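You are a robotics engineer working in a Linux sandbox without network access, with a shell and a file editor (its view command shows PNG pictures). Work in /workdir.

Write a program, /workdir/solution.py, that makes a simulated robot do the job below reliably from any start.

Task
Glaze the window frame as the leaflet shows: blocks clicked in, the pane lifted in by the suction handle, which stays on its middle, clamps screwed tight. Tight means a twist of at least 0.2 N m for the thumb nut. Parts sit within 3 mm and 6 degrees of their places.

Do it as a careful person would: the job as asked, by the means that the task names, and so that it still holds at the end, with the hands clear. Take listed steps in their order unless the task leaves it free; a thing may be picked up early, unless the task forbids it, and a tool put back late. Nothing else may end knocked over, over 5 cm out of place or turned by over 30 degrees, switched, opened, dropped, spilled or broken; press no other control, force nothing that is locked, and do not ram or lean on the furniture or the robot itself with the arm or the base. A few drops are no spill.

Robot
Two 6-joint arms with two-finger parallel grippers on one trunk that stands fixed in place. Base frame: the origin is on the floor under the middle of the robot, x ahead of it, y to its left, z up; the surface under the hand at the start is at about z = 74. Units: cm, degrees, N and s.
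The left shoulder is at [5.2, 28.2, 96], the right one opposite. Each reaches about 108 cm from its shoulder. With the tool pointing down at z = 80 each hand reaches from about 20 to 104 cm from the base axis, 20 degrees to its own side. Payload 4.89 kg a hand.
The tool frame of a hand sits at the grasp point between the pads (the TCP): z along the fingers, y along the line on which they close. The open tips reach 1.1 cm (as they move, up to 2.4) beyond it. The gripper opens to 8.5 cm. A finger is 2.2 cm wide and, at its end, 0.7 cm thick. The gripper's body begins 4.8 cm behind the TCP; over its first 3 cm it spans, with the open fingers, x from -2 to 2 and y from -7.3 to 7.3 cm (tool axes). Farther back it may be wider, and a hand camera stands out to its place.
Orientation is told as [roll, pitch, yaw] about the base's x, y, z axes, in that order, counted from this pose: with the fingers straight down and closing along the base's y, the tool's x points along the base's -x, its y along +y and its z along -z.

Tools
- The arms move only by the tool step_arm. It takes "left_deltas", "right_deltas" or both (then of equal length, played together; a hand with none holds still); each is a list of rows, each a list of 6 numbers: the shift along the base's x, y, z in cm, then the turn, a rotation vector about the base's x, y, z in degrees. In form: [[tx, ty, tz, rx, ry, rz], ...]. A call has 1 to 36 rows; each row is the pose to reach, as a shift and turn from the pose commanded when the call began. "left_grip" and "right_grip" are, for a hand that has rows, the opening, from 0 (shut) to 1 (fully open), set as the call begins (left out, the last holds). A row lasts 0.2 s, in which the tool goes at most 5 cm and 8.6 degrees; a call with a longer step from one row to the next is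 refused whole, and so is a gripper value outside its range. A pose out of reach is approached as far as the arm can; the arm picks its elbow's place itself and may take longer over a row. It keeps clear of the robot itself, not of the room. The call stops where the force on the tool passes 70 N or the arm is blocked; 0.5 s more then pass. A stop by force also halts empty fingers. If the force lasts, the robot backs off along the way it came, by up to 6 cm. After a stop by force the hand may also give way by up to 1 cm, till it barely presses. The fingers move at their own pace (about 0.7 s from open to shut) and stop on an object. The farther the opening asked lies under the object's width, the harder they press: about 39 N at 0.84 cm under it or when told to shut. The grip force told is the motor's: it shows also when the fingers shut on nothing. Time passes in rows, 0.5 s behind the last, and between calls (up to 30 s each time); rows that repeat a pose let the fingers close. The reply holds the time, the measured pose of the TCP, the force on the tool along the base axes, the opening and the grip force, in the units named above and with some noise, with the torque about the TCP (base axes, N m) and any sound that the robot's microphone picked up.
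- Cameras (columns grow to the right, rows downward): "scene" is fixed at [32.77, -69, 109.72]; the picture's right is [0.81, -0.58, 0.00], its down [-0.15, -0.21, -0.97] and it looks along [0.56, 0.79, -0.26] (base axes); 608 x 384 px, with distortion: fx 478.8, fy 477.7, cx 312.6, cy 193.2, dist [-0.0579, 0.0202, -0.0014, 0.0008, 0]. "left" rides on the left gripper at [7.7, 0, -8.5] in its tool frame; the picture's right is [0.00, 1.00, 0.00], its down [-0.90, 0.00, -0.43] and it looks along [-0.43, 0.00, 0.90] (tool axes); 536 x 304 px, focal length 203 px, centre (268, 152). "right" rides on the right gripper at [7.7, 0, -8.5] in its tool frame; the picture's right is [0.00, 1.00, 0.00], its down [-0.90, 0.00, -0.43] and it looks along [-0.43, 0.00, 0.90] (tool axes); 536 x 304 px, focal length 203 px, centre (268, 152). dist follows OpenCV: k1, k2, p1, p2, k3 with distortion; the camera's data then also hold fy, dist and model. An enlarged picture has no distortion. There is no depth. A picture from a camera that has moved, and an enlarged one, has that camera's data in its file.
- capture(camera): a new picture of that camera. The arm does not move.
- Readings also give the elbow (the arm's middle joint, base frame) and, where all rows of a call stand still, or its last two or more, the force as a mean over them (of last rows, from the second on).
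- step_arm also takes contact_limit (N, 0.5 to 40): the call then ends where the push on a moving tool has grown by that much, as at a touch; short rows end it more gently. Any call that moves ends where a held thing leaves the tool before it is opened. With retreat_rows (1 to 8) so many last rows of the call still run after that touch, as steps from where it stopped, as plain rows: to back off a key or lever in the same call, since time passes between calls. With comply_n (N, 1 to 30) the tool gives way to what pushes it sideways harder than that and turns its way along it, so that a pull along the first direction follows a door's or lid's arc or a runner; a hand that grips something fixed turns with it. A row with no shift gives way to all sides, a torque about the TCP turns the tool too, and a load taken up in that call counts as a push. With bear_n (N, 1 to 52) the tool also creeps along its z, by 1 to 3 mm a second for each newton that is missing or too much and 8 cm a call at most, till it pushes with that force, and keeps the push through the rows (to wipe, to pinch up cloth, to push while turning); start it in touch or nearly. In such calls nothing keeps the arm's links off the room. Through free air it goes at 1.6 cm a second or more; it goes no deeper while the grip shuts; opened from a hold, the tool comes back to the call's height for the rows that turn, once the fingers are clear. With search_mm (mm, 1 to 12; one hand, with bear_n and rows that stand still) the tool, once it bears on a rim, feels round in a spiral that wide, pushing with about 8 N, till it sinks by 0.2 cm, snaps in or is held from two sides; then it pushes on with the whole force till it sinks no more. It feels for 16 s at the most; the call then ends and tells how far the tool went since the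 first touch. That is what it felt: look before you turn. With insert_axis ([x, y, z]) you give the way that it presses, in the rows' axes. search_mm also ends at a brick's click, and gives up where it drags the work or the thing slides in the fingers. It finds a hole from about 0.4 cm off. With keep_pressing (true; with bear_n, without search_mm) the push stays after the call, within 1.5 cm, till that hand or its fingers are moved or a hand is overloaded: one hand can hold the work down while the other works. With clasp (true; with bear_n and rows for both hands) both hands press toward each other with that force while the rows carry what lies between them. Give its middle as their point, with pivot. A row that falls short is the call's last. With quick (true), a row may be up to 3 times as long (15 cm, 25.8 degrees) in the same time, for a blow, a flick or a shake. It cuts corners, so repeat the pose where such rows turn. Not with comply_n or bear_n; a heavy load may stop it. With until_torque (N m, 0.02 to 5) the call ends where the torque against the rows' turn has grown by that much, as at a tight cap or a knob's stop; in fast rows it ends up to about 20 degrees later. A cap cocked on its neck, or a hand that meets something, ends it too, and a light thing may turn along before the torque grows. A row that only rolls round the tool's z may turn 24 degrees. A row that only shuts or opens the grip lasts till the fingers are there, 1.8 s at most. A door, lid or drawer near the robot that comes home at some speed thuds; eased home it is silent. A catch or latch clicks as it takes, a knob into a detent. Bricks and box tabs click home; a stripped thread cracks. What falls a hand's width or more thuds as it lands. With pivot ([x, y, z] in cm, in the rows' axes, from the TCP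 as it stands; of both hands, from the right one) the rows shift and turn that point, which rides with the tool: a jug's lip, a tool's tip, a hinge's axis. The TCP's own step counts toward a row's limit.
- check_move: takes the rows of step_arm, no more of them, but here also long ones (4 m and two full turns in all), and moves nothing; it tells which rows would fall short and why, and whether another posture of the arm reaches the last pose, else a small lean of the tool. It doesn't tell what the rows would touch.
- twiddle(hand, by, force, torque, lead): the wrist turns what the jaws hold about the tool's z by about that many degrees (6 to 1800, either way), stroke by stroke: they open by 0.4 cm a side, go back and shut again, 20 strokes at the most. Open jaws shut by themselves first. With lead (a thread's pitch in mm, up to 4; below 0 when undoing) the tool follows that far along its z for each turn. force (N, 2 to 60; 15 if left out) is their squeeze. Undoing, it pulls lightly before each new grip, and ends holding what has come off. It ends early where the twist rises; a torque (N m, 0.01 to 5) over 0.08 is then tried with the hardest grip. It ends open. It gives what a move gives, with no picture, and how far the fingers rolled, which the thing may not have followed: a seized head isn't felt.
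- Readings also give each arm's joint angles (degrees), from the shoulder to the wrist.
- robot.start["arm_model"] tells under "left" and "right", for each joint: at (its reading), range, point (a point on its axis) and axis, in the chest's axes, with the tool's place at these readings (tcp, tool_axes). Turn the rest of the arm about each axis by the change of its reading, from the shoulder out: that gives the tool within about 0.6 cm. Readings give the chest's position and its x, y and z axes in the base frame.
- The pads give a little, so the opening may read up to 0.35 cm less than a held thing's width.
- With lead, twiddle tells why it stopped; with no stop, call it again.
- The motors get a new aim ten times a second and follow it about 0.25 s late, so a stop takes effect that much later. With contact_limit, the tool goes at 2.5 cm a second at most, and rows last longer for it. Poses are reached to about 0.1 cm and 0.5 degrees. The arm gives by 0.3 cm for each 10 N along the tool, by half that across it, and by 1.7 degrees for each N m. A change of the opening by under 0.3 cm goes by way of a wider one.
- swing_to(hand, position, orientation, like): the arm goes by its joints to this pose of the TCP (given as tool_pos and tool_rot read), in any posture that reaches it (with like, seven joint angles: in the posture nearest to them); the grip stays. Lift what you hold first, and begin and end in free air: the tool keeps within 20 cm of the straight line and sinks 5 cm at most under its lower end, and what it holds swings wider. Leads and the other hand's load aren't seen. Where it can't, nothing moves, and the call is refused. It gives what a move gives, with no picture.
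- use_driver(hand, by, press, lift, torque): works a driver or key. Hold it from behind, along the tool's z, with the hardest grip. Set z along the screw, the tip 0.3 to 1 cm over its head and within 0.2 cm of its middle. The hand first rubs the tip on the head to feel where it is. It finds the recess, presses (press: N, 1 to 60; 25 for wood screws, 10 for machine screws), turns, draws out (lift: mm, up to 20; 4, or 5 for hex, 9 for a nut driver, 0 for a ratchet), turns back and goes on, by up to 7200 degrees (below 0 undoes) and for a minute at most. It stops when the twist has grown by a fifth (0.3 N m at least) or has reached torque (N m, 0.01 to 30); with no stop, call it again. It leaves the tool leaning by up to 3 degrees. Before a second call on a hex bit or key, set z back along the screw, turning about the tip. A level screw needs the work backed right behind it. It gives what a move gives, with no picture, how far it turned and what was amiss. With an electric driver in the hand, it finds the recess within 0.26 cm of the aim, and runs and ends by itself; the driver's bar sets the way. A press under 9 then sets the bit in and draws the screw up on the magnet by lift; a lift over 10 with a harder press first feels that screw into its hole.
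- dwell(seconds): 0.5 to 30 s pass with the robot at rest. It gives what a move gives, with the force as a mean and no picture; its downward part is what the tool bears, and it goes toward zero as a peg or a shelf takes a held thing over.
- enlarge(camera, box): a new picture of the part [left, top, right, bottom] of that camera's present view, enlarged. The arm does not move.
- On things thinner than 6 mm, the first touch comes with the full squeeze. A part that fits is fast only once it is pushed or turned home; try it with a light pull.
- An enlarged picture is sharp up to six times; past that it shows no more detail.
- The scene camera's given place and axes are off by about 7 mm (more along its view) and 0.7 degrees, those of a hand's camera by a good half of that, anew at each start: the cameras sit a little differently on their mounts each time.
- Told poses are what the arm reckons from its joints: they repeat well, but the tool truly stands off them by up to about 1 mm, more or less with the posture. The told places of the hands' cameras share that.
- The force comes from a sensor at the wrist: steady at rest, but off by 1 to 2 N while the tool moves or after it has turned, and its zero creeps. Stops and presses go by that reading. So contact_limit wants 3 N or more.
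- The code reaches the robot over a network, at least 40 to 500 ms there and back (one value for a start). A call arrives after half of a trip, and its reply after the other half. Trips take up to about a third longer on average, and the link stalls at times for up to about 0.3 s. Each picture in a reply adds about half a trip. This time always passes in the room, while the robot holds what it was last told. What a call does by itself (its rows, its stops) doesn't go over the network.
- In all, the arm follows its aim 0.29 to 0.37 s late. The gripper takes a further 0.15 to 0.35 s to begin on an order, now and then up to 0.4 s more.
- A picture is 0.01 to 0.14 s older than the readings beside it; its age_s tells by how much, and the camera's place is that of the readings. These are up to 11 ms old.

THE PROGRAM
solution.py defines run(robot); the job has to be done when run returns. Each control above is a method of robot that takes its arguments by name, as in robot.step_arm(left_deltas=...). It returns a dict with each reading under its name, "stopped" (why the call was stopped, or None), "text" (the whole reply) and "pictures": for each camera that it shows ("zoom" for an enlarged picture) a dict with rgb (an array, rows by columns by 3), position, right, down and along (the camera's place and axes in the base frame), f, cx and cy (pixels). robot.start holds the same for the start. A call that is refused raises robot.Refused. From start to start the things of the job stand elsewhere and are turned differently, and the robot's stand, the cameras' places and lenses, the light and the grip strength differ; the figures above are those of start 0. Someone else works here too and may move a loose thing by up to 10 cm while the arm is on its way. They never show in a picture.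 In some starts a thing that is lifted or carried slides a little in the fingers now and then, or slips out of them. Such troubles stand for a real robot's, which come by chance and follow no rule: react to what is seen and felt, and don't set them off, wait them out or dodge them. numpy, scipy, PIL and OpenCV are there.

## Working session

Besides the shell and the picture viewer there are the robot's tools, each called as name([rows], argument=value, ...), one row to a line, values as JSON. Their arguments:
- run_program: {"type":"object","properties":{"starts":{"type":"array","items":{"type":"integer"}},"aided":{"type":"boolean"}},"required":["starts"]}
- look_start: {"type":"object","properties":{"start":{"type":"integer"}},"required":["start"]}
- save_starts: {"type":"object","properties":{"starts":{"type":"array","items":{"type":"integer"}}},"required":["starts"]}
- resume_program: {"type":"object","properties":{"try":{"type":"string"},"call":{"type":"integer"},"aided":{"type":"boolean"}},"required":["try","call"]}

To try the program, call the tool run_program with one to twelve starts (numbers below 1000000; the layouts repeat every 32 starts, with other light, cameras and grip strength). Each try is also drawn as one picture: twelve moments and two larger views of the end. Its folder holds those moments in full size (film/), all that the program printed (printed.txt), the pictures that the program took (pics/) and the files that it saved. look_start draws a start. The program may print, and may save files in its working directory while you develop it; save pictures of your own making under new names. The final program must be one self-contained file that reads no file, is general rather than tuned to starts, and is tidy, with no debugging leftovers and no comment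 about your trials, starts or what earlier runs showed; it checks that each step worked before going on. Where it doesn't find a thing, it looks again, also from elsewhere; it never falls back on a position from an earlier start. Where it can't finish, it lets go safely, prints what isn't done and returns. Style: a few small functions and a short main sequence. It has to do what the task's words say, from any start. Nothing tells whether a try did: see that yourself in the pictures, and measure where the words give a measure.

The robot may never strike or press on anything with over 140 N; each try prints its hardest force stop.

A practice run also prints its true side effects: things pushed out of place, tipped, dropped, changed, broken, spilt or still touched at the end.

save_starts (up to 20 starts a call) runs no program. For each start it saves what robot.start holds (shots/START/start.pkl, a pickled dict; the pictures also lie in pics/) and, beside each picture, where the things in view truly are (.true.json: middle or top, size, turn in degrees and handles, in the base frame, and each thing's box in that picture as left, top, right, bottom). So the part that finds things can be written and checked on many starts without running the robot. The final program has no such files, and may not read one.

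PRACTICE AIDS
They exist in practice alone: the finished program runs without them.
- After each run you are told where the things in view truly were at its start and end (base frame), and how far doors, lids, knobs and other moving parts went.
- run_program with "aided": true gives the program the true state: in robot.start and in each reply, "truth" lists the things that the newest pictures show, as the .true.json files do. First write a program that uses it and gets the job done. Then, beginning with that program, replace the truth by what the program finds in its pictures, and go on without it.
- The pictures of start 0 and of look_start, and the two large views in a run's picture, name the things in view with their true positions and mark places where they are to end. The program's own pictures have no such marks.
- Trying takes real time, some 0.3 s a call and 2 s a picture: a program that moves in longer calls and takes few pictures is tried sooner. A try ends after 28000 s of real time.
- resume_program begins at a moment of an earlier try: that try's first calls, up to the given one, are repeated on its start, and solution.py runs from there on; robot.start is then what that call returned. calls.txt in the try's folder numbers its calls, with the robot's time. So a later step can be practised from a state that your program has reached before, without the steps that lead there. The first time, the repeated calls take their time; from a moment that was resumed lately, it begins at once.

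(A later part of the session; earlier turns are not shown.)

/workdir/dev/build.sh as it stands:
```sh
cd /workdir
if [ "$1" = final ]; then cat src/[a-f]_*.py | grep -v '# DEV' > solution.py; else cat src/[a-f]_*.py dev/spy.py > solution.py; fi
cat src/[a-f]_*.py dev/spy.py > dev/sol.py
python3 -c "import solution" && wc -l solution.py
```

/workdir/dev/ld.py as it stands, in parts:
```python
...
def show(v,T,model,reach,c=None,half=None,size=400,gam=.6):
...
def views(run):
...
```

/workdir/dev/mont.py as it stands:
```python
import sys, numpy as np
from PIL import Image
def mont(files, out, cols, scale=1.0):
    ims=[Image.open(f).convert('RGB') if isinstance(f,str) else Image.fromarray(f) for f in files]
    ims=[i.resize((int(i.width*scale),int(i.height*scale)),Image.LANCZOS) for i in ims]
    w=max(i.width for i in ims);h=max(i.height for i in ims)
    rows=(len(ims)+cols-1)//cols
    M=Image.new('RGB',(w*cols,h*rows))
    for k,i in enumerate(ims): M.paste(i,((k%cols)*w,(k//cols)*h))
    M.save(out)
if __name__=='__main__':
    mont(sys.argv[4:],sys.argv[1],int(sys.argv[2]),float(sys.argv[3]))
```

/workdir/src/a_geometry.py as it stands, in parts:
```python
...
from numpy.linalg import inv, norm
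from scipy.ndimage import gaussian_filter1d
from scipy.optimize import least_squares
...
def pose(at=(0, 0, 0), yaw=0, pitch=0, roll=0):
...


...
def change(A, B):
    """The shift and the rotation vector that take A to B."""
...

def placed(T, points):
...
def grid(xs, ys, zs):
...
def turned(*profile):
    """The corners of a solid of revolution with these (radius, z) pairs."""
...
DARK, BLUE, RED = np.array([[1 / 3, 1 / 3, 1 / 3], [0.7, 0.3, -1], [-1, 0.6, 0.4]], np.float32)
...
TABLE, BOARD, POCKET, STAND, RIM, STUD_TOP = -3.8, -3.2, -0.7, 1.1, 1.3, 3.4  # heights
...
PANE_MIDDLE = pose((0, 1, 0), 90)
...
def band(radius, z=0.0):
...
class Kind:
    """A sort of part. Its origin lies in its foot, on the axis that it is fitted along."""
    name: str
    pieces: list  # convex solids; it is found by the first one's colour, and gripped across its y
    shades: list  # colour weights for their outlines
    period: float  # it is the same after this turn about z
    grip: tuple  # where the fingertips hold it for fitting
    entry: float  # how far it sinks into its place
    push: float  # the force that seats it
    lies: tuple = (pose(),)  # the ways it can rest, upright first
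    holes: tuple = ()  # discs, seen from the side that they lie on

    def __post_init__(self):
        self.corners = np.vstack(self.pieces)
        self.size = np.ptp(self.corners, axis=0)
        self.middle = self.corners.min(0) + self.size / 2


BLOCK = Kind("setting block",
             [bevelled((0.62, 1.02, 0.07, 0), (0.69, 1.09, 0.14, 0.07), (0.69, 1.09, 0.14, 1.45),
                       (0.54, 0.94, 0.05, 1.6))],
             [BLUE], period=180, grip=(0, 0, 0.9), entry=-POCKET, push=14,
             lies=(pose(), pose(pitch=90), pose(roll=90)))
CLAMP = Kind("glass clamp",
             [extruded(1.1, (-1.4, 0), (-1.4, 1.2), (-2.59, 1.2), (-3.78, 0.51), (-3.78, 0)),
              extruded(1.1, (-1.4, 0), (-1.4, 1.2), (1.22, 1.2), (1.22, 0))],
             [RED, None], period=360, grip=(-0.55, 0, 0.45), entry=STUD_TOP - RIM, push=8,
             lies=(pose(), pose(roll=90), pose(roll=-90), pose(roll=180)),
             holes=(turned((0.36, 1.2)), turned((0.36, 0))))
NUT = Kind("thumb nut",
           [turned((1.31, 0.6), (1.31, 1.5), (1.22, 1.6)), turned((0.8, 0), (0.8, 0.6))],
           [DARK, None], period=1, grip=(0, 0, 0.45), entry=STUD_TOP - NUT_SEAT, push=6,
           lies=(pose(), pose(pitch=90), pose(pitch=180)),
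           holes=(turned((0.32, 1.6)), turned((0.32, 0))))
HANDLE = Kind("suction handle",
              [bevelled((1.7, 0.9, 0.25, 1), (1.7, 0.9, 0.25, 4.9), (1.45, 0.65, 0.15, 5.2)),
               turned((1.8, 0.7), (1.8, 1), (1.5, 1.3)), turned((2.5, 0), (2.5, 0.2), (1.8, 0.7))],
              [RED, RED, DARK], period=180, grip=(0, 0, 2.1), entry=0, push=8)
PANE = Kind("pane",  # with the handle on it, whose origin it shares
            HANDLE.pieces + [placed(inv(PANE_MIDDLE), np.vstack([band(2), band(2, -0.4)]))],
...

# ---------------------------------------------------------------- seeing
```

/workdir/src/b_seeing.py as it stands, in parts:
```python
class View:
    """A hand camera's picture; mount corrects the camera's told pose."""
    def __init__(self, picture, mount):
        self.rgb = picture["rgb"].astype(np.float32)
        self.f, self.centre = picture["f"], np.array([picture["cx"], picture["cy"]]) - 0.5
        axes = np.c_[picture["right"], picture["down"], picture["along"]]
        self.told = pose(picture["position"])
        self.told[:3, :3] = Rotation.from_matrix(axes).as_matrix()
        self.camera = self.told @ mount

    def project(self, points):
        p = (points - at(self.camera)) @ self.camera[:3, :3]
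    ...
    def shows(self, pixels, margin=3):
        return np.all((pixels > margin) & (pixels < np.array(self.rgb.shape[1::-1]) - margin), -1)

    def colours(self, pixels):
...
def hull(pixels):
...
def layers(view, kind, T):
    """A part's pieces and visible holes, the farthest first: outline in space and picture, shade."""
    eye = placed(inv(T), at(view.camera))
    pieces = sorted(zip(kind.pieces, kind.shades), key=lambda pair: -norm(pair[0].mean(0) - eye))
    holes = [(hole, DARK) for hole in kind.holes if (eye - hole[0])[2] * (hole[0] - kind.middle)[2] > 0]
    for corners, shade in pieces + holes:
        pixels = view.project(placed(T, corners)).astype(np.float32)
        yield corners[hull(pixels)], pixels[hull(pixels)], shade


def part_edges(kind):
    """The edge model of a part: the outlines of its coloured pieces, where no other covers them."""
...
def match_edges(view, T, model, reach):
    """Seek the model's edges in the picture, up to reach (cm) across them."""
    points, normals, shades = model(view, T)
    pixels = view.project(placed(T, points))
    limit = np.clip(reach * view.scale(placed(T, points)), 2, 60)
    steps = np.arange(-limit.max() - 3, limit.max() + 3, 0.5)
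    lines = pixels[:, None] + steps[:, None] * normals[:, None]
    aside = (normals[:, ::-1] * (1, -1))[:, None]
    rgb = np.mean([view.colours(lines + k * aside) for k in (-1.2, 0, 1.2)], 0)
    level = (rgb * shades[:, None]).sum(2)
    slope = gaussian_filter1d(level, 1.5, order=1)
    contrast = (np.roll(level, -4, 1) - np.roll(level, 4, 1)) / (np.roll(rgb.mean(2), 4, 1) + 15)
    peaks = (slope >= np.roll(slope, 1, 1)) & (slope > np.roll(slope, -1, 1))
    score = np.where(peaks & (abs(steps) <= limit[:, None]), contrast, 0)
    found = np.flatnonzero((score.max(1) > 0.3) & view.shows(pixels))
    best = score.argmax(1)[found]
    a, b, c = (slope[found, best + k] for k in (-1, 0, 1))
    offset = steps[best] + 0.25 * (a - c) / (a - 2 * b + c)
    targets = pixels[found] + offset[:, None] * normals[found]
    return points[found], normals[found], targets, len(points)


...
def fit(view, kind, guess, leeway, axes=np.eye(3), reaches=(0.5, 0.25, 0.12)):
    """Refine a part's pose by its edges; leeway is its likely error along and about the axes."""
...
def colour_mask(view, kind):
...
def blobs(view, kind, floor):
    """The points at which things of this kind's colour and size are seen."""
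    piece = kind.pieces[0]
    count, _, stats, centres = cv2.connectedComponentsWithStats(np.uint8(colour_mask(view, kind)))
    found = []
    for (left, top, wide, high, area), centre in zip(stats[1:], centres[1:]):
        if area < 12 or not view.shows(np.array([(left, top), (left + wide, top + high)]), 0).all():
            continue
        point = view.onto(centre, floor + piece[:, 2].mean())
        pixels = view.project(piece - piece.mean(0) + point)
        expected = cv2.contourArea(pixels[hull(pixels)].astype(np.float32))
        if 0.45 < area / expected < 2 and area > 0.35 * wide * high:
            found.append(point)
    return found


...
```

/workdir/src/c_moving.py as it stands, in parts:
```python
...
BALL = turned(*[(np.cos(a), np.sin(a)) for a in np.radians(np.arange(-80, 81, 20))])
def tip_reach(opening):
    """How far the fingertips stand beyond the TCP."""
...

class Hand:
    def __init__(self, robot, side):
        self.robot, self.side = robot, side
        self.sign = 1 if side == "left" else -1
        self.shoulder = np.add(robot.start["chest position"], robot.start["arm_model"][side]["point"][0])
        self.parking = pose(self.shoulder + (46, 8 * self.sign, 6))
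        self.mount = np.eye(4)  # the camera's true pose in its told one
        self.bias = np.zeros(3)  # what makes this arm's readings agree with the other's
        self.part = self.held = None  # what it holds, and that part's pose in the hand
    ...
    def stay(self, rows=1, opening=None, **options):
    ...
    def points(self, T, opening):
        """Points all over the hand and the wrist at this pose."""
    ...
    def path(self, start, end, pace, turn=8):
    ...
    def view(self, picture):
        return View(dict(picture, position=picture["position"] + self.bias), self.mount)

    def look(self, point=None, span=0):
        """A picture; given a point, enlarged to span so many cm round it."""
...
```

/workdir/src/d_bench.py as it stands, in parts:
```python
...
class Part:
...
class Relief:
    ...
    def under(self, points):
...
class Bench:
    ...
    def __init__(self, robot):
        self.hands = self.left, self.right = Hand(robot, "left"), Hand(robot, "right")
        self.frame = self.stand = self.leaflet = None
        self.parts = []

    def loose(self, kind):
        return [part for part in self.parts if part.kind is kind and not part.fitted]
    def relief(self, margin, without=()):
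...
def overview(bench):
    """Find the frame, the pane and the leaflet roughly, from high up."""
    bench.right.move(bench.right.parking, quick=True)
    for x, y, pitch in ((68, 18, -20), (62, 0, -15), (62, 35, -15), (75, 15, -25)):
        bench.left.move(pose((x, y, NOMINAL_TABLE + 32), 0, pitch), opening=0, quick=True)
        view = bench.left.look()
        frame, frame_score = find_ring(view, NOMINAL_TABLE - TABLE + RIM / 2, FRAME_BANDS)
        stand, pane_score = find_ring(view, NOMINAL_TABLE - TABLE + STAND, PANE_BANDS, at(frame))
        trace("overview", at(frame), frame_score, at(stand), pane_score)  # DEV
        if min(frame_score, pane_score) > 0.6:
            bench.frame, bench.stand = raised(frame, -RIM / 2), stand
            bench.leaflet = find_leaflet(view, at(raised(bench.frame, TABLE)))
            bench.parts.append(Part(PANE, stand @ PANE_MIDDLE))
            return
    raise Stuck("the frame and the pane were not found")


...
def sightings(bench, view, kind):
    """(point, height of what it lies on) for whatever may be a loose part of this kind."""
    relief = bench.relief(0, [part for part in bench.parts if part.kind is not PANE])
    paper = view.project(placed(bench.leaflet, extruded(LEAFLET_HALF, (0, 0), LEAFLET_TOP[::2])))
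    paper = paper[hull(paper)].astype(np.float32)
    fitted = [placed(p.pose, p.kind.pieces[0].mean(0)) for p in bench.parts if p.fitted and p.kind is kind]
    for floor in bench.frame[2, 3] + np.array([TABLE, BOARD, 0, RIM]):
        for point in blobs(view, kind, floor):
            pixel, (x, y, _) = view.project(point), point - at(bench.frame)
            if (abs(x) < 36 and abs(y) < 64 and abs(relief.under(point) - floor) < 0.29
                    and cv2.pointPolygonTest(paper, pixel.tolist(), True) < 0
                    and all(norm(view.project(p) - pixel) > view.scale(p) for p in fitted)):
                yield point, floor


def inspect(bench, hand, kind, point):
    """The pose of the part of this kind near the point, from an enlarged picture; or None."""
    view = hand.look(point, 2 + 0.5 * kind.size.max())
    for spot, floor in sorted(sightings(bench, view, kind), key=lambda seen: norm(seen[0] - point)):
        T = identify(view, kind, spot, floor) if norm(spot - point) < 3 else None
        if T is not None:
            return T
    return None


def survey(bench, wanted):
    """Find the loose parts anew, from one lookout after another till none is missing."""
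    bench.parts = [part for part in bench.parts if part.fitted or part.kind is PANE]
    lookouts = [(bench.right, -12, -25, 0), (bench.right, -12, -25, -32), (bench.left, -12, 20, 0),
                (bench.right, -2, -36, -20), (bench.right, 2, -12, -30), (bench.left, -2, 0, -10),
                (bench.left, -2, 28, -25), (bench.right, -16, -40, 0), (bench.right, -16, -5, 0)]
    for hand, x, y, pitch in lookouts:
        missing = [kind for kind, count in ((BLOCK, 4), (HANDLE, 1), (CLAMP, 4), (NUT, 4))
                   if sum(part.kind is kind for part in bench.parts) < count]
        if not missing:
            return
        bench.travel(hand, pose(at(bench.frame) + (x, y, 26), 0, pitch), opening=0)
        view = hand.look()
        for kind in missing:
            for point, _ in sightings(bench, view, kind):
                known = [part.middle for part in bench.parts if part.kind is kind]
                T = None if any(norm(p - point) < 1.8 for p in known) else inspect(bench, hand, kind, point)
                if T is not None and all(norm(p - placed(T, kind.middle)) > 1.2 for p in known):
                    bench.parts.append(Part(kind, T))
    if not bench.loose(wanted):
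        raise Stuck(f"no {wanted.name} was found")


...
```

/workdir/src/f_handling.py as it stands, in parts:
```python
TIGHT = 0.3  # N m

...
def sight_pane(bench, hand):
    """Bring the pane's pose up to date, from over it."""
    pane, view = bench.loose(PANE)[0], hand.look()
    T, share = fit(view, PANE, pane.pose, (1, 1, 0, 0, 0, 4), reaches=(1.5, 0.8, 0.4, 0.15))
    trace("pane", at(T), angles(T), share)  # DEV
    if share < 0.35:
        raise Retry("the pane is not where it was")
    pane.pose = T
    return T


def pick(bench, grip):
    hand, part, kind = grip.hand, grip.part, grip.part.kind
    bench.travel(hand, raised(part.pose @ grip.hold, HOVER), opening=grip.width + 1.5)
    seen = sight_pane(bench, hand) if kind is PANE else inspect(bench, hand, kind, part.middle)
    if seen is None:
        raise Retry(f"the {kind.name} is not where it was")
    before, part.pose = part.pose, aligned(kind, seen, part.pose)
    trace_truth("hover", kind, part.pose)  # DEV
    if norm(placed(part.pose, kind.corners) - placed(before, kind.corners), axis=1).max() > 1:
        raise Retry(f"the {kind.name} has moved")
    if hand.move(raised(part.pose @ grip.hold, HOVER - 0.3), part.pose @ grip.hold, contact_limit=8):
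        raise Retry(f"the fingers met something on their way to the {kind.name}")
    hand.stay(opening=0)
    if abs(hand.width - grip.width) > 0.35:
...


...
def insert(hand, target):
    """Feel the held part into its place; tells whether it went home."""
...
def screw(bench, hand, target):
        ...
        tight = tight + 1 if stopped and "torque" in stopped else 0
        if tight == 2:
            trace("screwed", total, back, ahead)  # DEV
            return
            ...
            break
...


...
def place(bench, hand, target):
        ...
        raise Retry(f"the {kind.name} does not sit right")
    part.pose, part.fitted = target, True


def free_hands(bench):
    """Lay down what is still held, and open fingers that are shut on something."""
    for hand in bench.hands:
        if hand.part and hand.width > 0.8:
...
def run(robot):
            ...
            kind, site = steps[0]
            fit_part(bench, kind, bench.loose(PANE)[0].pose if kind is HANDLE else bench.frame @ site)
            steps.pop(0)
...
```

View /workdir/tmp/m.png

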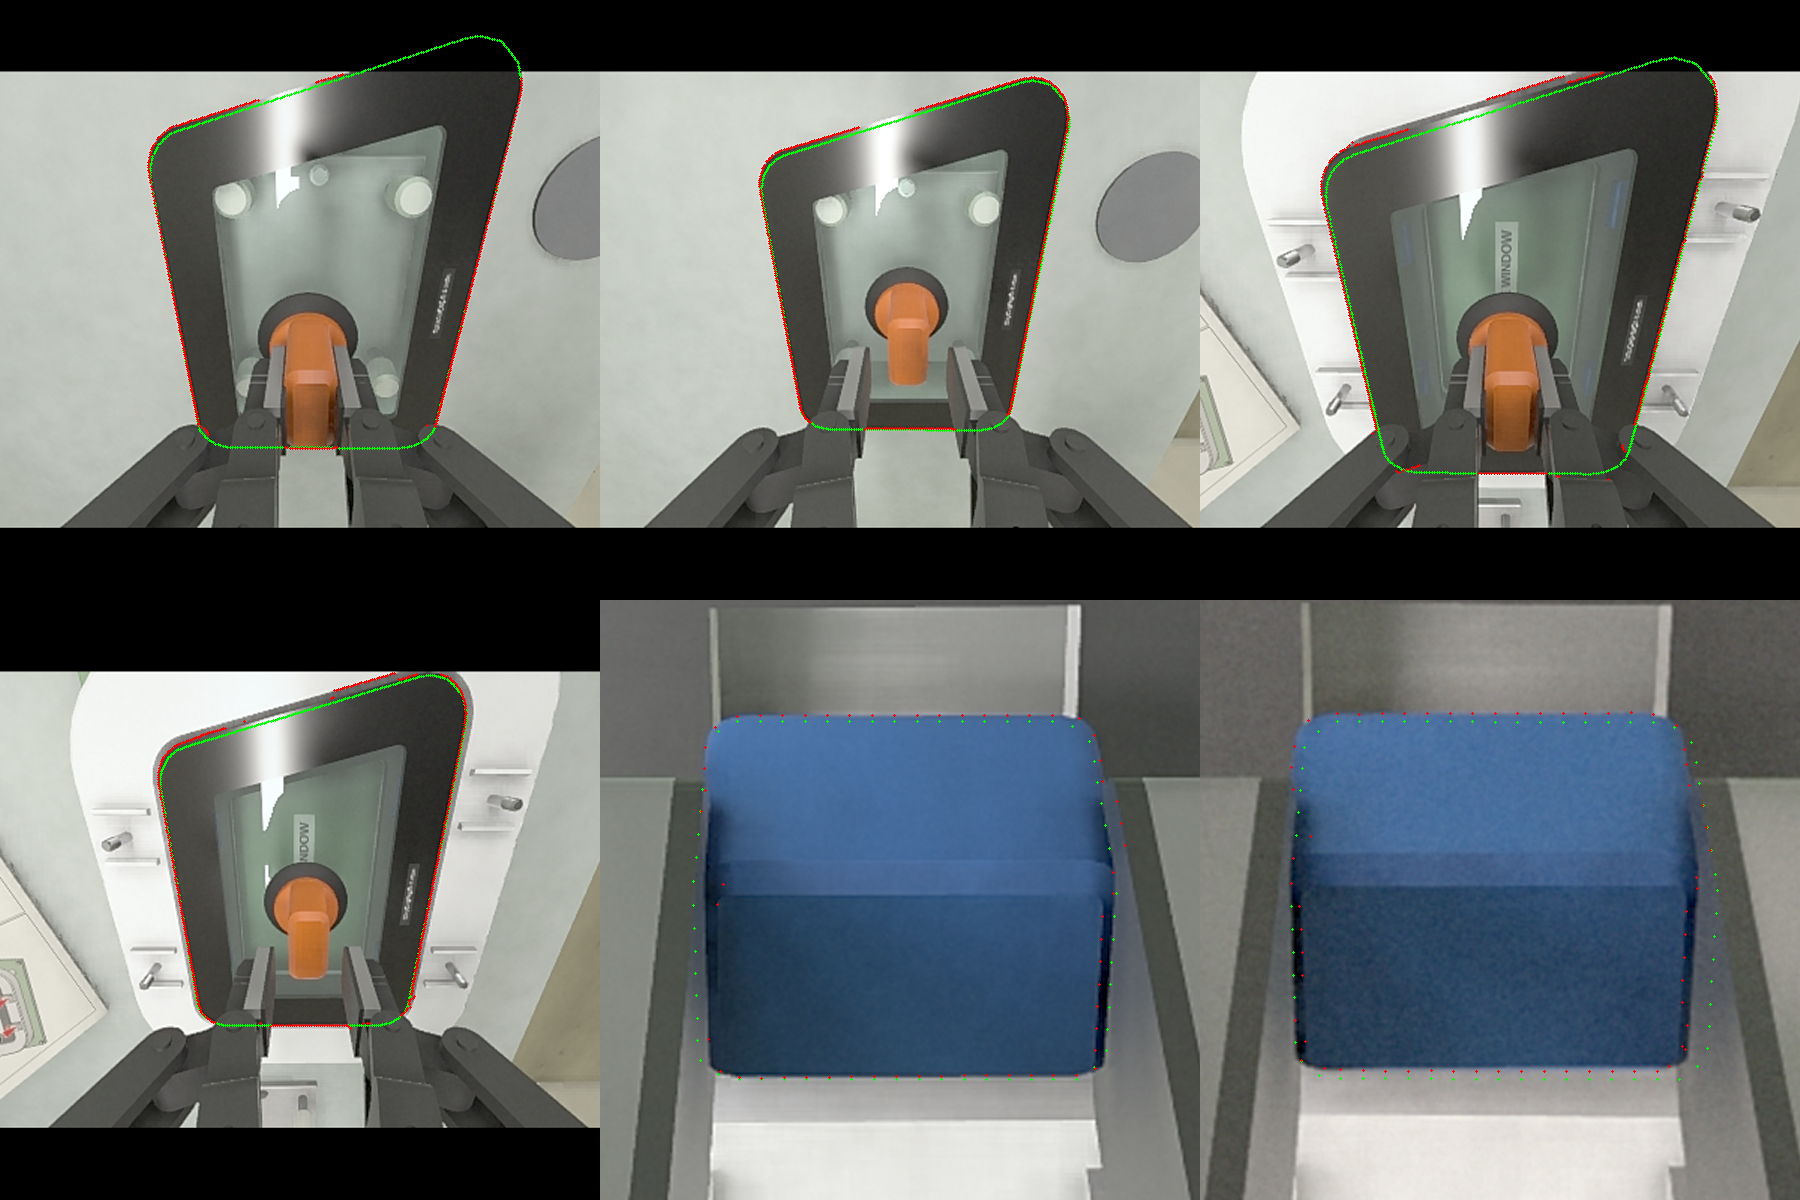

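```bash
cd /workdir && python3 - <<'EOF'
def sub(f,*pairs):
    s=open(f).read()
    for a,b in pairs:
        assert s.count(a)==1,(f,a,s.count(a))
        s=s.replace(a,b)
    open(f,'w').write(s)
def between(f,a,b,new):
    s=open(f).read();i=s.index(a);j=s.index(b,i);open(f,'w').write(s[:i]+new+s[j:])
open('dev/ed.py','w').write('''def sub(f,*pairs):
    s=open(f).read()
    for a,b in pairs:
        assert s.count(a)==1,(f,a,s.count(a))
        s=s.replace(a,b)
    open(f,'w').write(s)
def between(f,a,b,new):
    s=open(f).read();i=s.index(a);j=s.index(b,i);open(f,'w').write(s[:i]+new+s[j:])
A,B,C,D,E,F=['/workdir/src/'+n+'.py' for n in('a_geometry','b_seeing','c_moving','d_bench','e_planning','f_handling')]
''')
import sys;sys.path.insert(0,'dev')
from ed import *
between(A,'PANE = Kind(','# ---------------------------------------------------------------- seeing','''SLAB = placed(inv(PANE_MIDDLE), np.vstack([band(2), band(2, -0.4)]))
WINDOW = placed(inv(PANE_MIDDLE), [(4.9, -5, 0), (4.9, 8.4, 0), (-4.9, 8.4, 0), (-4.9, -7.62, 0)])
GLASS = Kind("bare pane", [SLAB], [DARK], period=360, grip=(), entry=0, push=0, holes=((WINDOW, -DARK),))
PANE = Kind("pane", HANDLE.pieces + [WINDOW, SLAB], HANDLE.shades + [-DARK, None],
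            period=360, grip=HANDLE.grip, entry=0.4, push=6)


''')
sub(A,("holes=(turned((0.36, 1.2)), turned((0.36, 0))))","holes=((turned((0.36, 1.2)), DARK), (turned((0.36, 0)), DARK)))"),
("holes=(turned((0.32, 1.6)), turned((0.32, 0))))","holes=((turned((0.32, 1.6)), DARK), (turned((0.32, 0)), DARK)))"),
("# discs, seen from the side that they lie on","# outlines and their shades, seen from the side that they lie on"))
sub(B,("""        self.camera = self.told @ mount
""","""        self.camera = self.told @ mount
        self.clear = np.ones(self.rgb.shape[:2], np.uint8)  # 0 where the fingers are in the way
"""),
("""        return np.all((pixels > margin) & (pixels < np.array(self.rgb.shape[1::-1]) - margin), -1)
""","""        inside = np.clip(pixels, margin, np.subtract(self.clear.shape[::-1], margin + 1))
        return np.all(inside == pixels, -1) & (self.clear[tuple(np.int32(inside).T[::-1])].T > 0)
"""),
("""    pieces = sorted(zip(kind.pieces, kind.shades), key=lambda pair: -norm(pair[0].mean(0) - eye))
    holes = [(hole, DARK) for hole in kind.holes if (eye - hole[0])[2] * (hole[0] - kind.middle)[2] > 0]
""","""    pieces = sorted(zip(kind.pieces, kind.shades), key=lambda pair: -norm(pair[0].mean(0) - eye))
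    holes = [(rim, shade) for rim, shade in kind.holes if (eye - rim[0])[2] * (rim[0] - kind.middle)[2] > 0]
"""),
("""    contrast = (np.roll(level, -4, 1) - np.roll(level, 4, 1)) / (np.roll(rgb.mean(2), 4, 1) + 15)
""","""    contrast = (np.roll(level, -4, 1) - np.roll(level, 4, 1)) / (minimum_filter1d(rgb.mean(2), 9) + 15)
"""),
("return points[found], normals[found], targets, len(points)","return points[found], normals[found], targets, max(view.shows(pixels).sum(), len(points) / 3)"),
("np.uint8(colour_mask(view, kind))","colour_mask(view, kind) * view.clear"),
("""        if area < 12 or not view.shows(np.array([(left, top), (left + wide, top + high)]), 0).all():
""","""        if area < 12 or min(left, top, *np.subtract(view.clear.shape, (top + high, left + wide))) == 0:
"""))
sub(A,("import gaussian_filter1d","import gaussian_filter1d, minimum_filter1d"))
between(C,'@cache','class Hand','''def finger_sections(opening, side):
    """Cross-sections of a finger, from its tip up."""
    inner, back = opening / 2, np.arange(0, 9.1, 0.75)
    outer = np.interp(back, (0, 1.2, 3, 5.1, 9), (inner + 0.75, inner + 0.9, inner + 1.6, inner + 3.4, 7))
    half = np.interp(back, (0, 3, 5, 9), (1.1, 1.2, 1.6, 2.5))
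    return [grid(np.linspace(-x, x, 5), (side * inner, side * y), [z - tip_reach(opening)])
            for x, y, z in zip(half, outer, back)]


@cache
def gripper_points(opening):
    """Points all over the gripper and its camera."""
    balls = ((-8.2, 9.6, 2.5), (4.2, 9.6, 2.3), (0, 11, 4.5), (0, 18, 5.5), (0, 24, 6.5))
    return np.vstack(finger_sections(opening, 1) + finger_sections(opening, -1)
                     + [BALL * radius + (x, 0, z) for x, z, radius in balls])


''')
sub(C,("""        return View(dict(picture, position=picture["position"] + self.bias), self.mount)
""","""        view = View(dict(picture, position=picture["position"] + self.bias), self.mount)
        for side in (-1, 1):
            for pair in pairwise(finger_sections(self.width - 0.3, side)):
                pixels = view.project(placed(self.pose, np.vstack(pair)))
                cv2.fillConvexPoly(view.clear, np.int32(pixels[hull(pixels)]), 0)
        return view
"""))
EOF
sh dev/build.sh
cat > dev/t15.py <<'EOF'
from ld import *
def mask(v):
    v.clear=np.ones(v.rgb.shape[:2],np.uint8)
    for side in (-1, 1):
        for pair in pairwise(finger_sections(v.width - 0.3, side)):
            pixels = v.project(placed(v.hand, np.vstack(pair)))
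            cv2.fillConvexPoly(v.clear, np.int32(pixels[hull(pixels)]), 0)
    return v
def tint(v):
    import copy;w=copy.copy(v);w.rgb=v.rgb+(1-v.clear[...,None])*np.float32([25,0,25]);return w
ims=[]
for run,x,o in(('012_start1',0,0),('012_start2',5,1)):
    V=views(run)
    for i,K,T in((42,GLASS,pose((84.5+x,32,78.9),90)),(45,PANE,pose((84.5+x,32,78.9),90)),(46,PANE,pose((80.5+x,1.2,80.65),90)),(47,PANE,pose((80.5+x,1,79.1),90))):
        v=mask(V[i+o]);T2,q=fit(v,K,T,(.3,.3,.3,3,3,3));T3,q3=fit(v,K,T,(.3,.3,0,0,0,3));print(i,change(T,T2),q,change(T,T3),q3)
        if not o: ims.append(show(tint(v),T2,part_edges(K),.3,np.array([268,152]),200,600))
    for i in(30,33,36,39):
        v=mask(V[i+o]);T=v.hand@v.held
        T2,q=fit(v,BLOCK,T,(0.3, 0.1, 0.3, 0.5, 3, 0.5),v.hand[:3,:3]);print(i,change(T,T2),q)
        if not o and i<34: ims.append(show(tint(v),T2,part_edges(BLOCK),.2,v.project(placed(T,BLOCK.middle)),120,600))
mont(ims,'tmp/m.png',3)
EOF
python3 dev/t15.py
```

```text
1064 solution.py
42 [-0.016 -0.151  0.042  0.218 -0.473 -0.093] 0.8636363636363636 [ 0.002 -0.148  0.     0.     0.    -0.049] 0.837245696400626
45 [ 0.035 -0.188 -0.039 -1.096 -0.339  0.019] 0.8735177865612648 [ 0.031 -0.182  0.     0.     0.     0.047] 0.8293650793650794
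46 [ 0.023 -0.19   0.128  0.313 -1.131 -0.246] 0.859375 [ 0.024 -0.16   0.     0.     0.    -0.125] 0.689119170984456
47 [-0.021 -0.1   -0.045  1.019  0.03   0.256] 0.8447937131630648 [-0.016 -0.106  0.     0.     0.     0.395] 0.8644400785854617
30 [-0.1    0.013  0.091 -0.101  0.221  0.119] 1.0
33 [-0.055 -0.056  0.001 -0.02   0.     0.053] 1.0
36 [-0.038 -0.046 -0.053  0.129 -0.318 -0.182] 1.0
39 [ 0.042 -0.012  0.013 -0.05   0.017  0.054] 1.0
42 [-0.039 -0.037  0.004  0.332 -0.663 -0.272] 0.8304821150855366 [-0.006 -0.024  0.     0.     0.    -0.149] 0.838006230529595
45 [ 0.018 -0.036  0.015 -1.409  0.087  0.033] 0.878968253968254 [ 0.018 -0.012  0.     0.     0.     0.001] 0.8234126984126984
46 [-0.083 -0.043  0.019  0.445  0.324  0.407] 0.8258575197889182 [-0.089 -0.043  0.     0.     0.     0.453] 0.8263157894736842
47 [-0.098  0.131 -0.02   0.531  0.538  0.21 ] 0.8252032520325203 [-0.095  0.127  0.     0.     0.     0.247] 0.8189134808853119
30 [-0.009  0.035 -0.024 -0.081  0.077  0.08 ] 1.0
33 [ 0.036 -0.046  0.04  -0.128 -0.083  0.14 ] 1.0
36 [-0.035 -0.041  0.038 -0.073 -0.004  0.116] 1.0
39 [ 0.081 -0.017  0.017  0.032 -0.006 -0.076] 1.0
```

View /workdir/tmp/m.png

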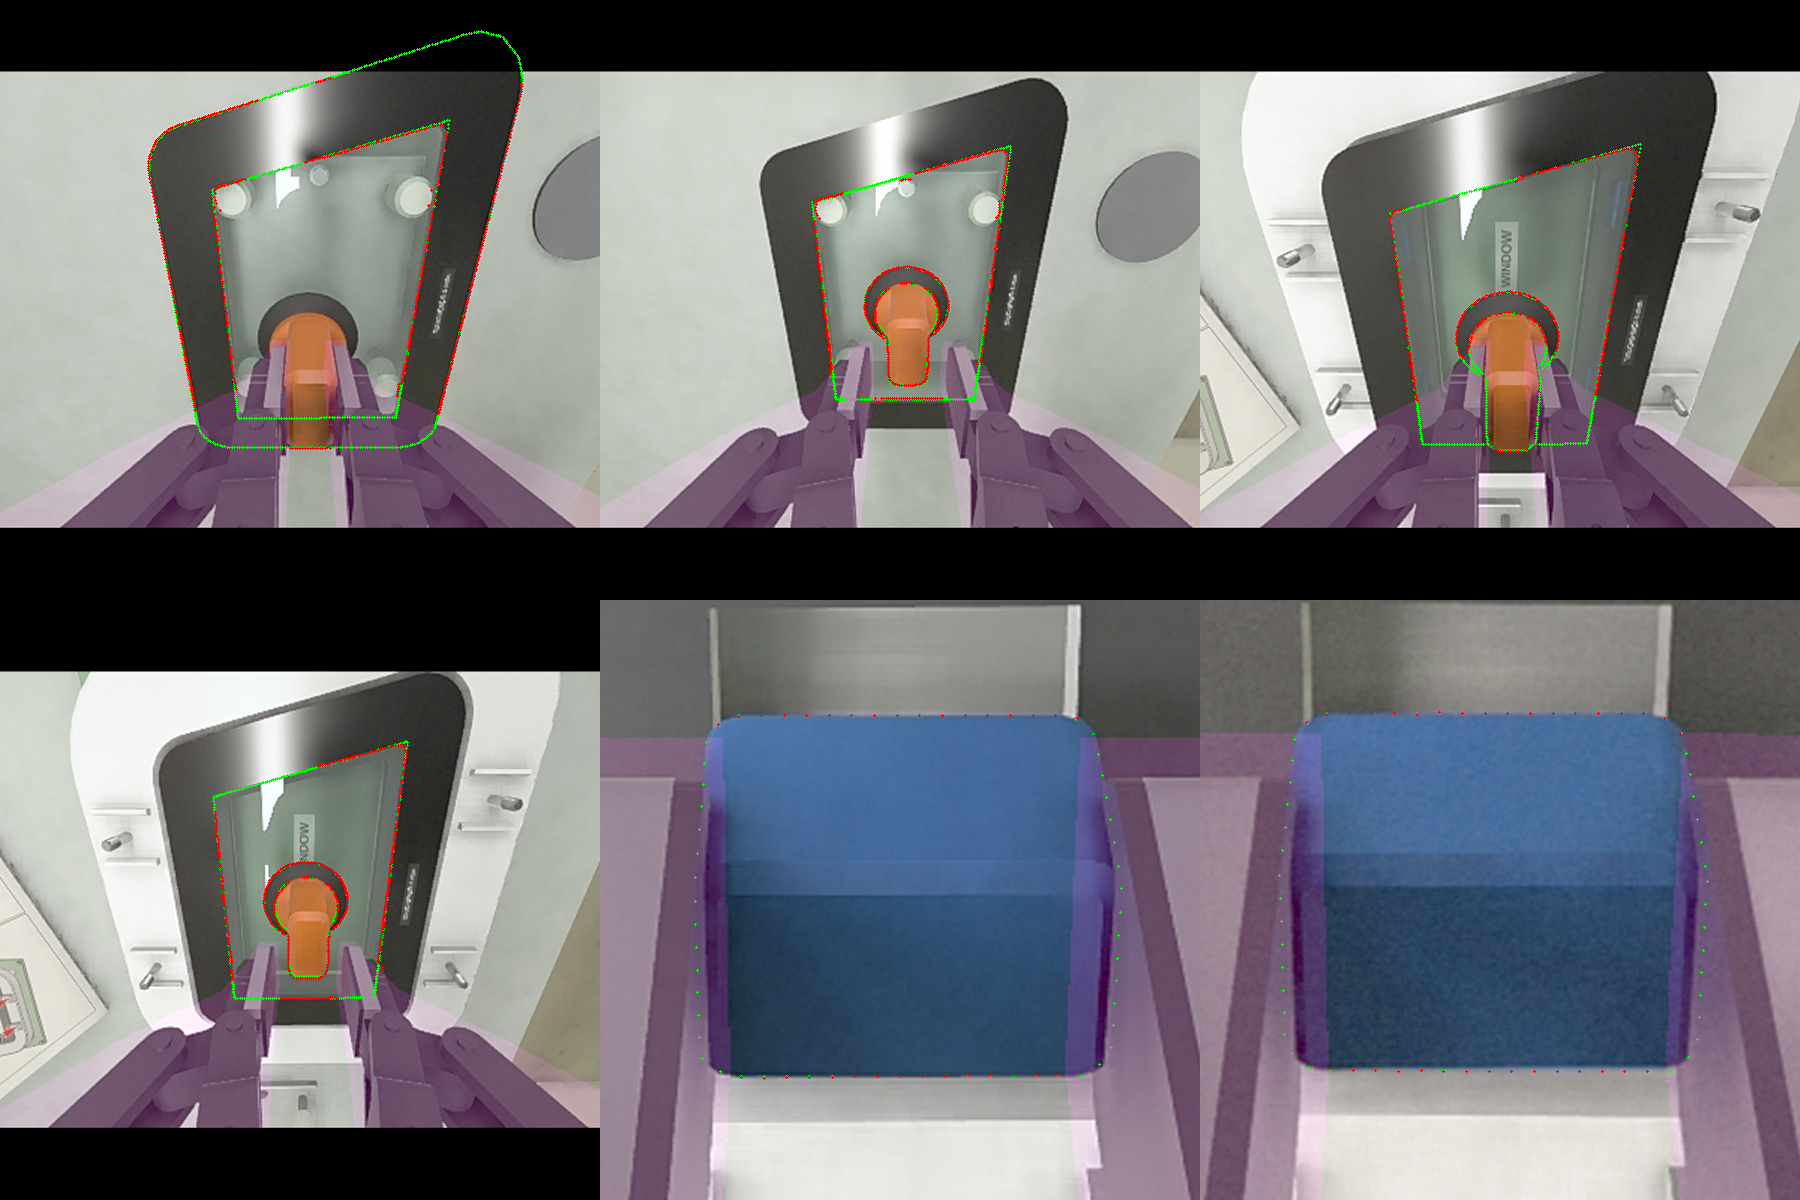

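```bash
cd /workdir && python3 - <<'EOF'
import sys;sys.path.insert(0,'dev')
from ed import *
sub(D,("bench.parts.append(Part(PANE, stand @ PANE_MIDDLE))","bench.parts.append(Part(GLASS, stand @ PANE_MIDDLE))"),
("        self.parts = []\n","        self.parts = []\n        self.counts = {BLOCK: 4, HANDLE: 1, PANE: 0, CLAMP: 4, NUT: 4}\n"),
("if part.kind is not PANE])","if part.kind not in (GLASS, PANE)])"),
("""    for floor in bench.frame[2, 3] + np.array([TABLE, BOARD, 0, RIM]):""","""    for floor in bench.frame[2, 3] + np.array([RIM, 0, BOARD, TABLE]):"""),
("abs(relief.under(point) - floor) < 0.29","(kind is PANE or abs(relief.under(point) - floor) < 0.29)"),
("view = hand.look(point, 2 + 0.5 * kind.size.max())","view = hand.look(point, 1.5 + 0.6 * kind.size.max())"),
("if part.fitted or part.kind is PANE]","if part.fitted or part.kind is GLASS]"),
("in ((BLOCK, 4), (HANDLE, 1), (CLAMP, 4), (NUT, 4))","in bench.counts.items()"))
sub(F,("bench.loose(PANE)[0], hand.look()","bench.loose(GLASS)[0], hand.look()"),("fit(view, PANE, pane.pose","fit(view, GLASS, pane.pose"),
("sight_pane(bench, hand) if kind is PANE else inspect","inspect"),
("bench.loose(PANE)[0].pose if","bench.loose(GLASS)[0].pose if"),
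("""    part.pose, part.fitted = target, True
""","""    part.pose, part.fitted = target, True
    if kind is HANDLE:  # from now on, handle and glass are one part
        bench.parts.remove(part)
        bench.loose(GLASS)[0].kind = PANE
        bench.counts.update({HANDLE: 0, PANE: 1})
"""),
("TIGHT = 0.3","TIGHT = 0.24"),
("""        if tight == 2:
""","""        if tight: [hand.stay(1) for _ in range(4)]  # DEV
        if tight == 2:
"""))
EOF
sh dev/build.sh
```

```text
1070 solution.py
```

run_program(starts=[1,2,3], aided=true)

```text
start 1: the program ran to its end; ended at 1154 s after 485 calls; force stops 0; side effects: none; picture: runs/013_start1/film.png
truly, at the start (base frame, cm): black-edged pane middle [84.5, 31.3, 78.7], turned -90.0 degrees; suction handle middle [64.2, 28.0, 76.9], turned -115.0 degrees; glass clamp middle [92.2, -23.1, 74.6], turned -130.0 degrees; glass clamp middle [84.3, -28.9, 74.6], turned 65.0 degrees; glass clamp middle [83.9, -38.6, 74.6], turned 115.0 degrees; glass clamp middle [91.0, -45.3, 74.6], turned -22.0 degrees; setting block middle [71.6, -19.2, 74.8], turned 145.0 degrees; thumb nut middle [85.6, -20.6, 74.8], turned -93.0 degrees; setting block middle [62.7, -13.3, 74.8], turned -111.0 degrees; thumb nut middle [63.9, -24.5, 74.8], turned 17.0 degrees; setting block middle [75.8, -22.0, 74.8], turned -15.0 degrees; thumb nut middle [69.8, -52.5, 74.8], turned 45.0 degrees; setting block middle [69.8, -33.3, 74.8], turned -134.0 degrees; thumb nut middle [72.3, -38.7, 74.8], turned -120.0 degrees
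truly, at the end (base frame, cm): black-edged pane middle [80.5, 0.4, 78.9], turned -90.0 degrees; suction handle middle [80.5, 1.0, 81.7], turned -90.0 degrees; glass clamp middle [72.2, 5.7, 79.7], turned -90.0 degrees; glass clamp middle [88.9, -2.9, 79.7], turned 90.0 degrees; glass clamp middle [88.8, 5.5, 79.7], turned 91.0 degrees; glass clamp middle [72.1, -5.1, 79.7], turned -90.0 degrees; thumb nut middle [70.8, -5.0, 81.3], turned 97.0 degrees; thumb nut middle [90.2, 5.6, 81.1], turned 68.0 degrees; setting block middle [74.8, -5.0, 77.9], turned -90.0 degrees; thumb nut middle [90.2, -3.0, 81.1], turned 122.0 degrees; setting block middle [86.2, -3.0, 77.9], turned -90.0 degrees; thumb nut middle [70.8, 5.6, 81.1], turned 54.0 degrees
Beginning this step anew: the setting block is not where it was
The window is glazed.
clock 1153.7 calls 485 pics 90 cpu 49

start 2: the program ran to its end; ended at 746 s after 370 calls; force stops 0; side effects: none; picture: runs/013_start2/film.png
truly, at the start (base frame, cm): black-edged pane middle [89.5, 31.3, 78.7], turned -90.0 degrees; suction handle middle [68.6, 17.8, 76.6], turned 63.0 degrees; glass clamp middle [106.8, -13.7, 74.6], turned -56.0 degrees; glass clamp middle [90.3, -34.3, 74.6], turned -127.0 degrees; glass clamp middle [94.7, -23.3, 74.6], turned -141.0 degrees; glass clamp middle [103.6, -30.9, 74.6], turned 73.0 degrees; setting block middle [86.9, -22.3, 74.8], turned 49.0 degrees; thumb nut middle [74.9, -23.2, 74.8], turned 34.0 degrees; setting block middle [80.6, -21.7, 74.8], turned -2.0 degrees; thumb nut middle [78.9, -37.5, 74.8], turned -21.0 degrees; setting block middle [67.5, -20.0, 74.8], turned 120.0 degrees; thumb nut middle [67.9, -15.3, 74.8], turned 123.0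 degrees; setting block middle [77.5, -28.3, 74.8], turned -101.0 degrees; thumb nut middle [84.5, -47.2, 74.8], turned 157.0 degrees
truly, at the end (base frame, cm): black-edged pane middle [85.5, 0.4, 78.9], turned -90.0 degrees; suction handle middle [85.5, 0.9, 81.7], turned 90.0 degrees; glass clamp middle [106.8, -13.7, 74.6], turned -56.0 degrees; glass clamp middle [94.0, -2.9, 79.7], turned 90.0 degrees; glass clamp middle [77.2, 5.6, 79.7], turned -90.0 degrees; glass clamp middle [93.9, 5.7, 79.7], turned 90.0 degrees; thumb nut middle [74.9, -23.2, 74.8], turned 34.0 degrees; thumb nut middle [78.9, -37.5, 74.8], turned -21.0 degrees; thumb nut middle [67.9, -15.3, 74.8], turned 123.0 degrees; thumb nut middle [84.5, -47.2, 74.8], turned 157.0 degrees
Beginning this step anew: the glass clamp is not where it was
Beginning this step anew: the glass clamp is not where it was
Beginning this step anew: the glass clamp is not where it was
Beginning this step anew: the glass clamp is not where it was
Beginning this step anew: the glass clamp is not where it was
Beginning this step anew: the glass clamp is not where it was
Beginning this step anew: the glass clamp is not where it was
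Beginning this step anew: the glass clamp is not where it was
Beginning this step anew: the glass clamp is not where it was
Beginning this step anew: the glass clamp is not where it was
Stopped: a glass clamp could not be fitted. Not fitted: glass clamp, thumb nut, thumb nut, thumb nut, thumb nut.
clock 746.3 calls 370 pics 167 cpu 56

start 3: the program crashed; ended at 765 s after 324 calls; force stops 1, the hardest at 70 N; side effects: none; picture: runs/013_start3/film.png
truly, at the start (base frame, cm): black-edged pane middle [89.5, 26.3, 78.7], turned -90.0 degrees; suction handle middle [67.8, 14.8, 76.6], turned -98.0 degrees; glass clamp middle [99.0, -32.7, 74.6], turned 16.0 degrees; glass clamp middle [83.2, -47.6, 74.6], turned 91.0 degrees; glass clamp middle [106.4, -35.1, 74.6], turned 43.0 degrees; glass clamp middle [85.3, -59.3, 74.6], turned 31.0 degrees; setting block middle [88.5, -34.1, 74.8], turned 150.0 degrees; thumb nut middle [70.1, -31.9, 74.8], turned 123.0 degrees; setting block middle [81.0, -25.2, 74.8], turned 24.0 degrees; thumb nut middle [76.9, -50.0, 74.8], turned 108.0 degrees; setting block middle [83.2, -32.7, 74.8], turned 47.0 degrees; thumb nut middle [90.0, -47.8, 74.8], turned -133.0 degrees; setting block middle [85.4, -38.6, 74.8], turned -28.0 degrees; thumb nut middle [92.1, -26.1, 74.8], turned -11.0 degrees
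truly, at the end (base frame, cm): black-edged pane middle [85.5, -4.6, 78.9], turned -90.0 degrees; suction handle middle [85.5, -3.9, 81.7], turned -90.0 degrees; glass clamp middle [77.1, 0.6, 79.7], turned -90.0 degrees; glass clamp middle [93.8, 0.7, 79.7], turned 90.0 degrees; glass clamp middle [77.0, -9.9, 79.7], turned -90.0 degrees; glass clamp middle [93.8, -7.9, 79.7], turned 90.0 degrees; setting block middle [79.8, -10.0, 77.9], turned 90.0 degrees; thumb nut middle [95.2, 0.6, 81.3], turned -66.0 degrees; thumb nut middle [76.9, -50.0, 74.8], turned 108.0 degrees; thumb nut middle [90.0, -47.8, 74.8], turned -133.0 degrees; thumb nut middle [92.1, -26.1, 74.8], turned -11.0 degrees; leaflet middle [114.0, 5.4, 87.3], turned -78.0 degrees
Beginning this step anew: the nut did not come tight
Stopped: stopped in row 4 (right hand): the force on the tool passed its limit at 70 N (the readings are from after the stop); the commanded pose is now the measured one. Not fitted: thumb nut, thumb nut, thumb nut, thumb nut.
Traceback (most recent call last):
  File "solution.py", line 997, in fit_part
    return place(bench, grip.hand, target)
  File "solution.py", line 965, in place
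    screw(bench, hand, target)
    ~~~~~^^^^^^^^^^^^^^^^^^^^^
  File "solution.py", line 941, in screw
    raise Retry("the nut did not come tight")
<run_path>.Retry: the nut did not come tight

During handling of the above exception, another exception occurred:

Traceback (most recent call last):
  File "solution.py", line 1021, in run
    fit_part(bench, kind, bench.loose(GLASS)[0].pose if kind is HANDLE else bench.frame @ site)
    ~~~~~~~~^^^^^^^^^^^^^^^^^^^^^^^^^^^^^^^^^^^^^^^^^^^^^^^^^^^^^^^^^^^^^^^^^^^^^^^^^^^^^^^^^^^
  File "solution.py", line 1001, in fit_part
    free_hands(bench)
    ~~~~~~~~~~^^^^^^^
  File "solution.py", line 982, in free_hands
    set_down(bench, hand, hand.part.pose)
    ~~~~~~~~^^^^^^^^^^^^^^^^^^^^^^^^^^^^^
  File "solution.py", line 887, in set_down
    bench.travel(hand, raised(target, 1.2) @ inv(hand.held))
    ~~~~~~~~~~~~^^^^^^^^^^^^^^^^^^^^^^^^^^^^^^^^^^^^^^^^^^^^
  File "solution.py", line 655, in travel
    raise Retry(stopped)
<run_path>.Retry: stopped in row 4 (right hand): the force on the tool passed its limit at 70 N (the readings are from after the stop); the commanded pose is now the measured one

During handling of the above exception, another exception occurred:

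Traceback (most recent call last):
  File "solution.py", line 1026, in run
    free_hands(bench)
    ~~~~~~~~~~^^^^^^^
  File "solution.py", line 982, in free_hands
    set_down(bench, hand, hand.part.pose)
    ~~~~~~~~^^^^^^^^^^^^^^^^^^^^^^^^^^^^^
  File "solution.py", line 887, in set_down
    bench.travel(hand, raised(target, 1.2) @ inv(hand.held))
    ~~~~~~~~~~~~^^^^^^^^^^^^^^^^^^^^^^^^^^^^^^^^^^^^^^^^^^^^
  File "solution.py", line 655, in travel
    raise Retry(stopped)
<run_path>.Retry: stopped in row 5 (right hand): the held thing left the tool; the commanded pose is now the measured one
```

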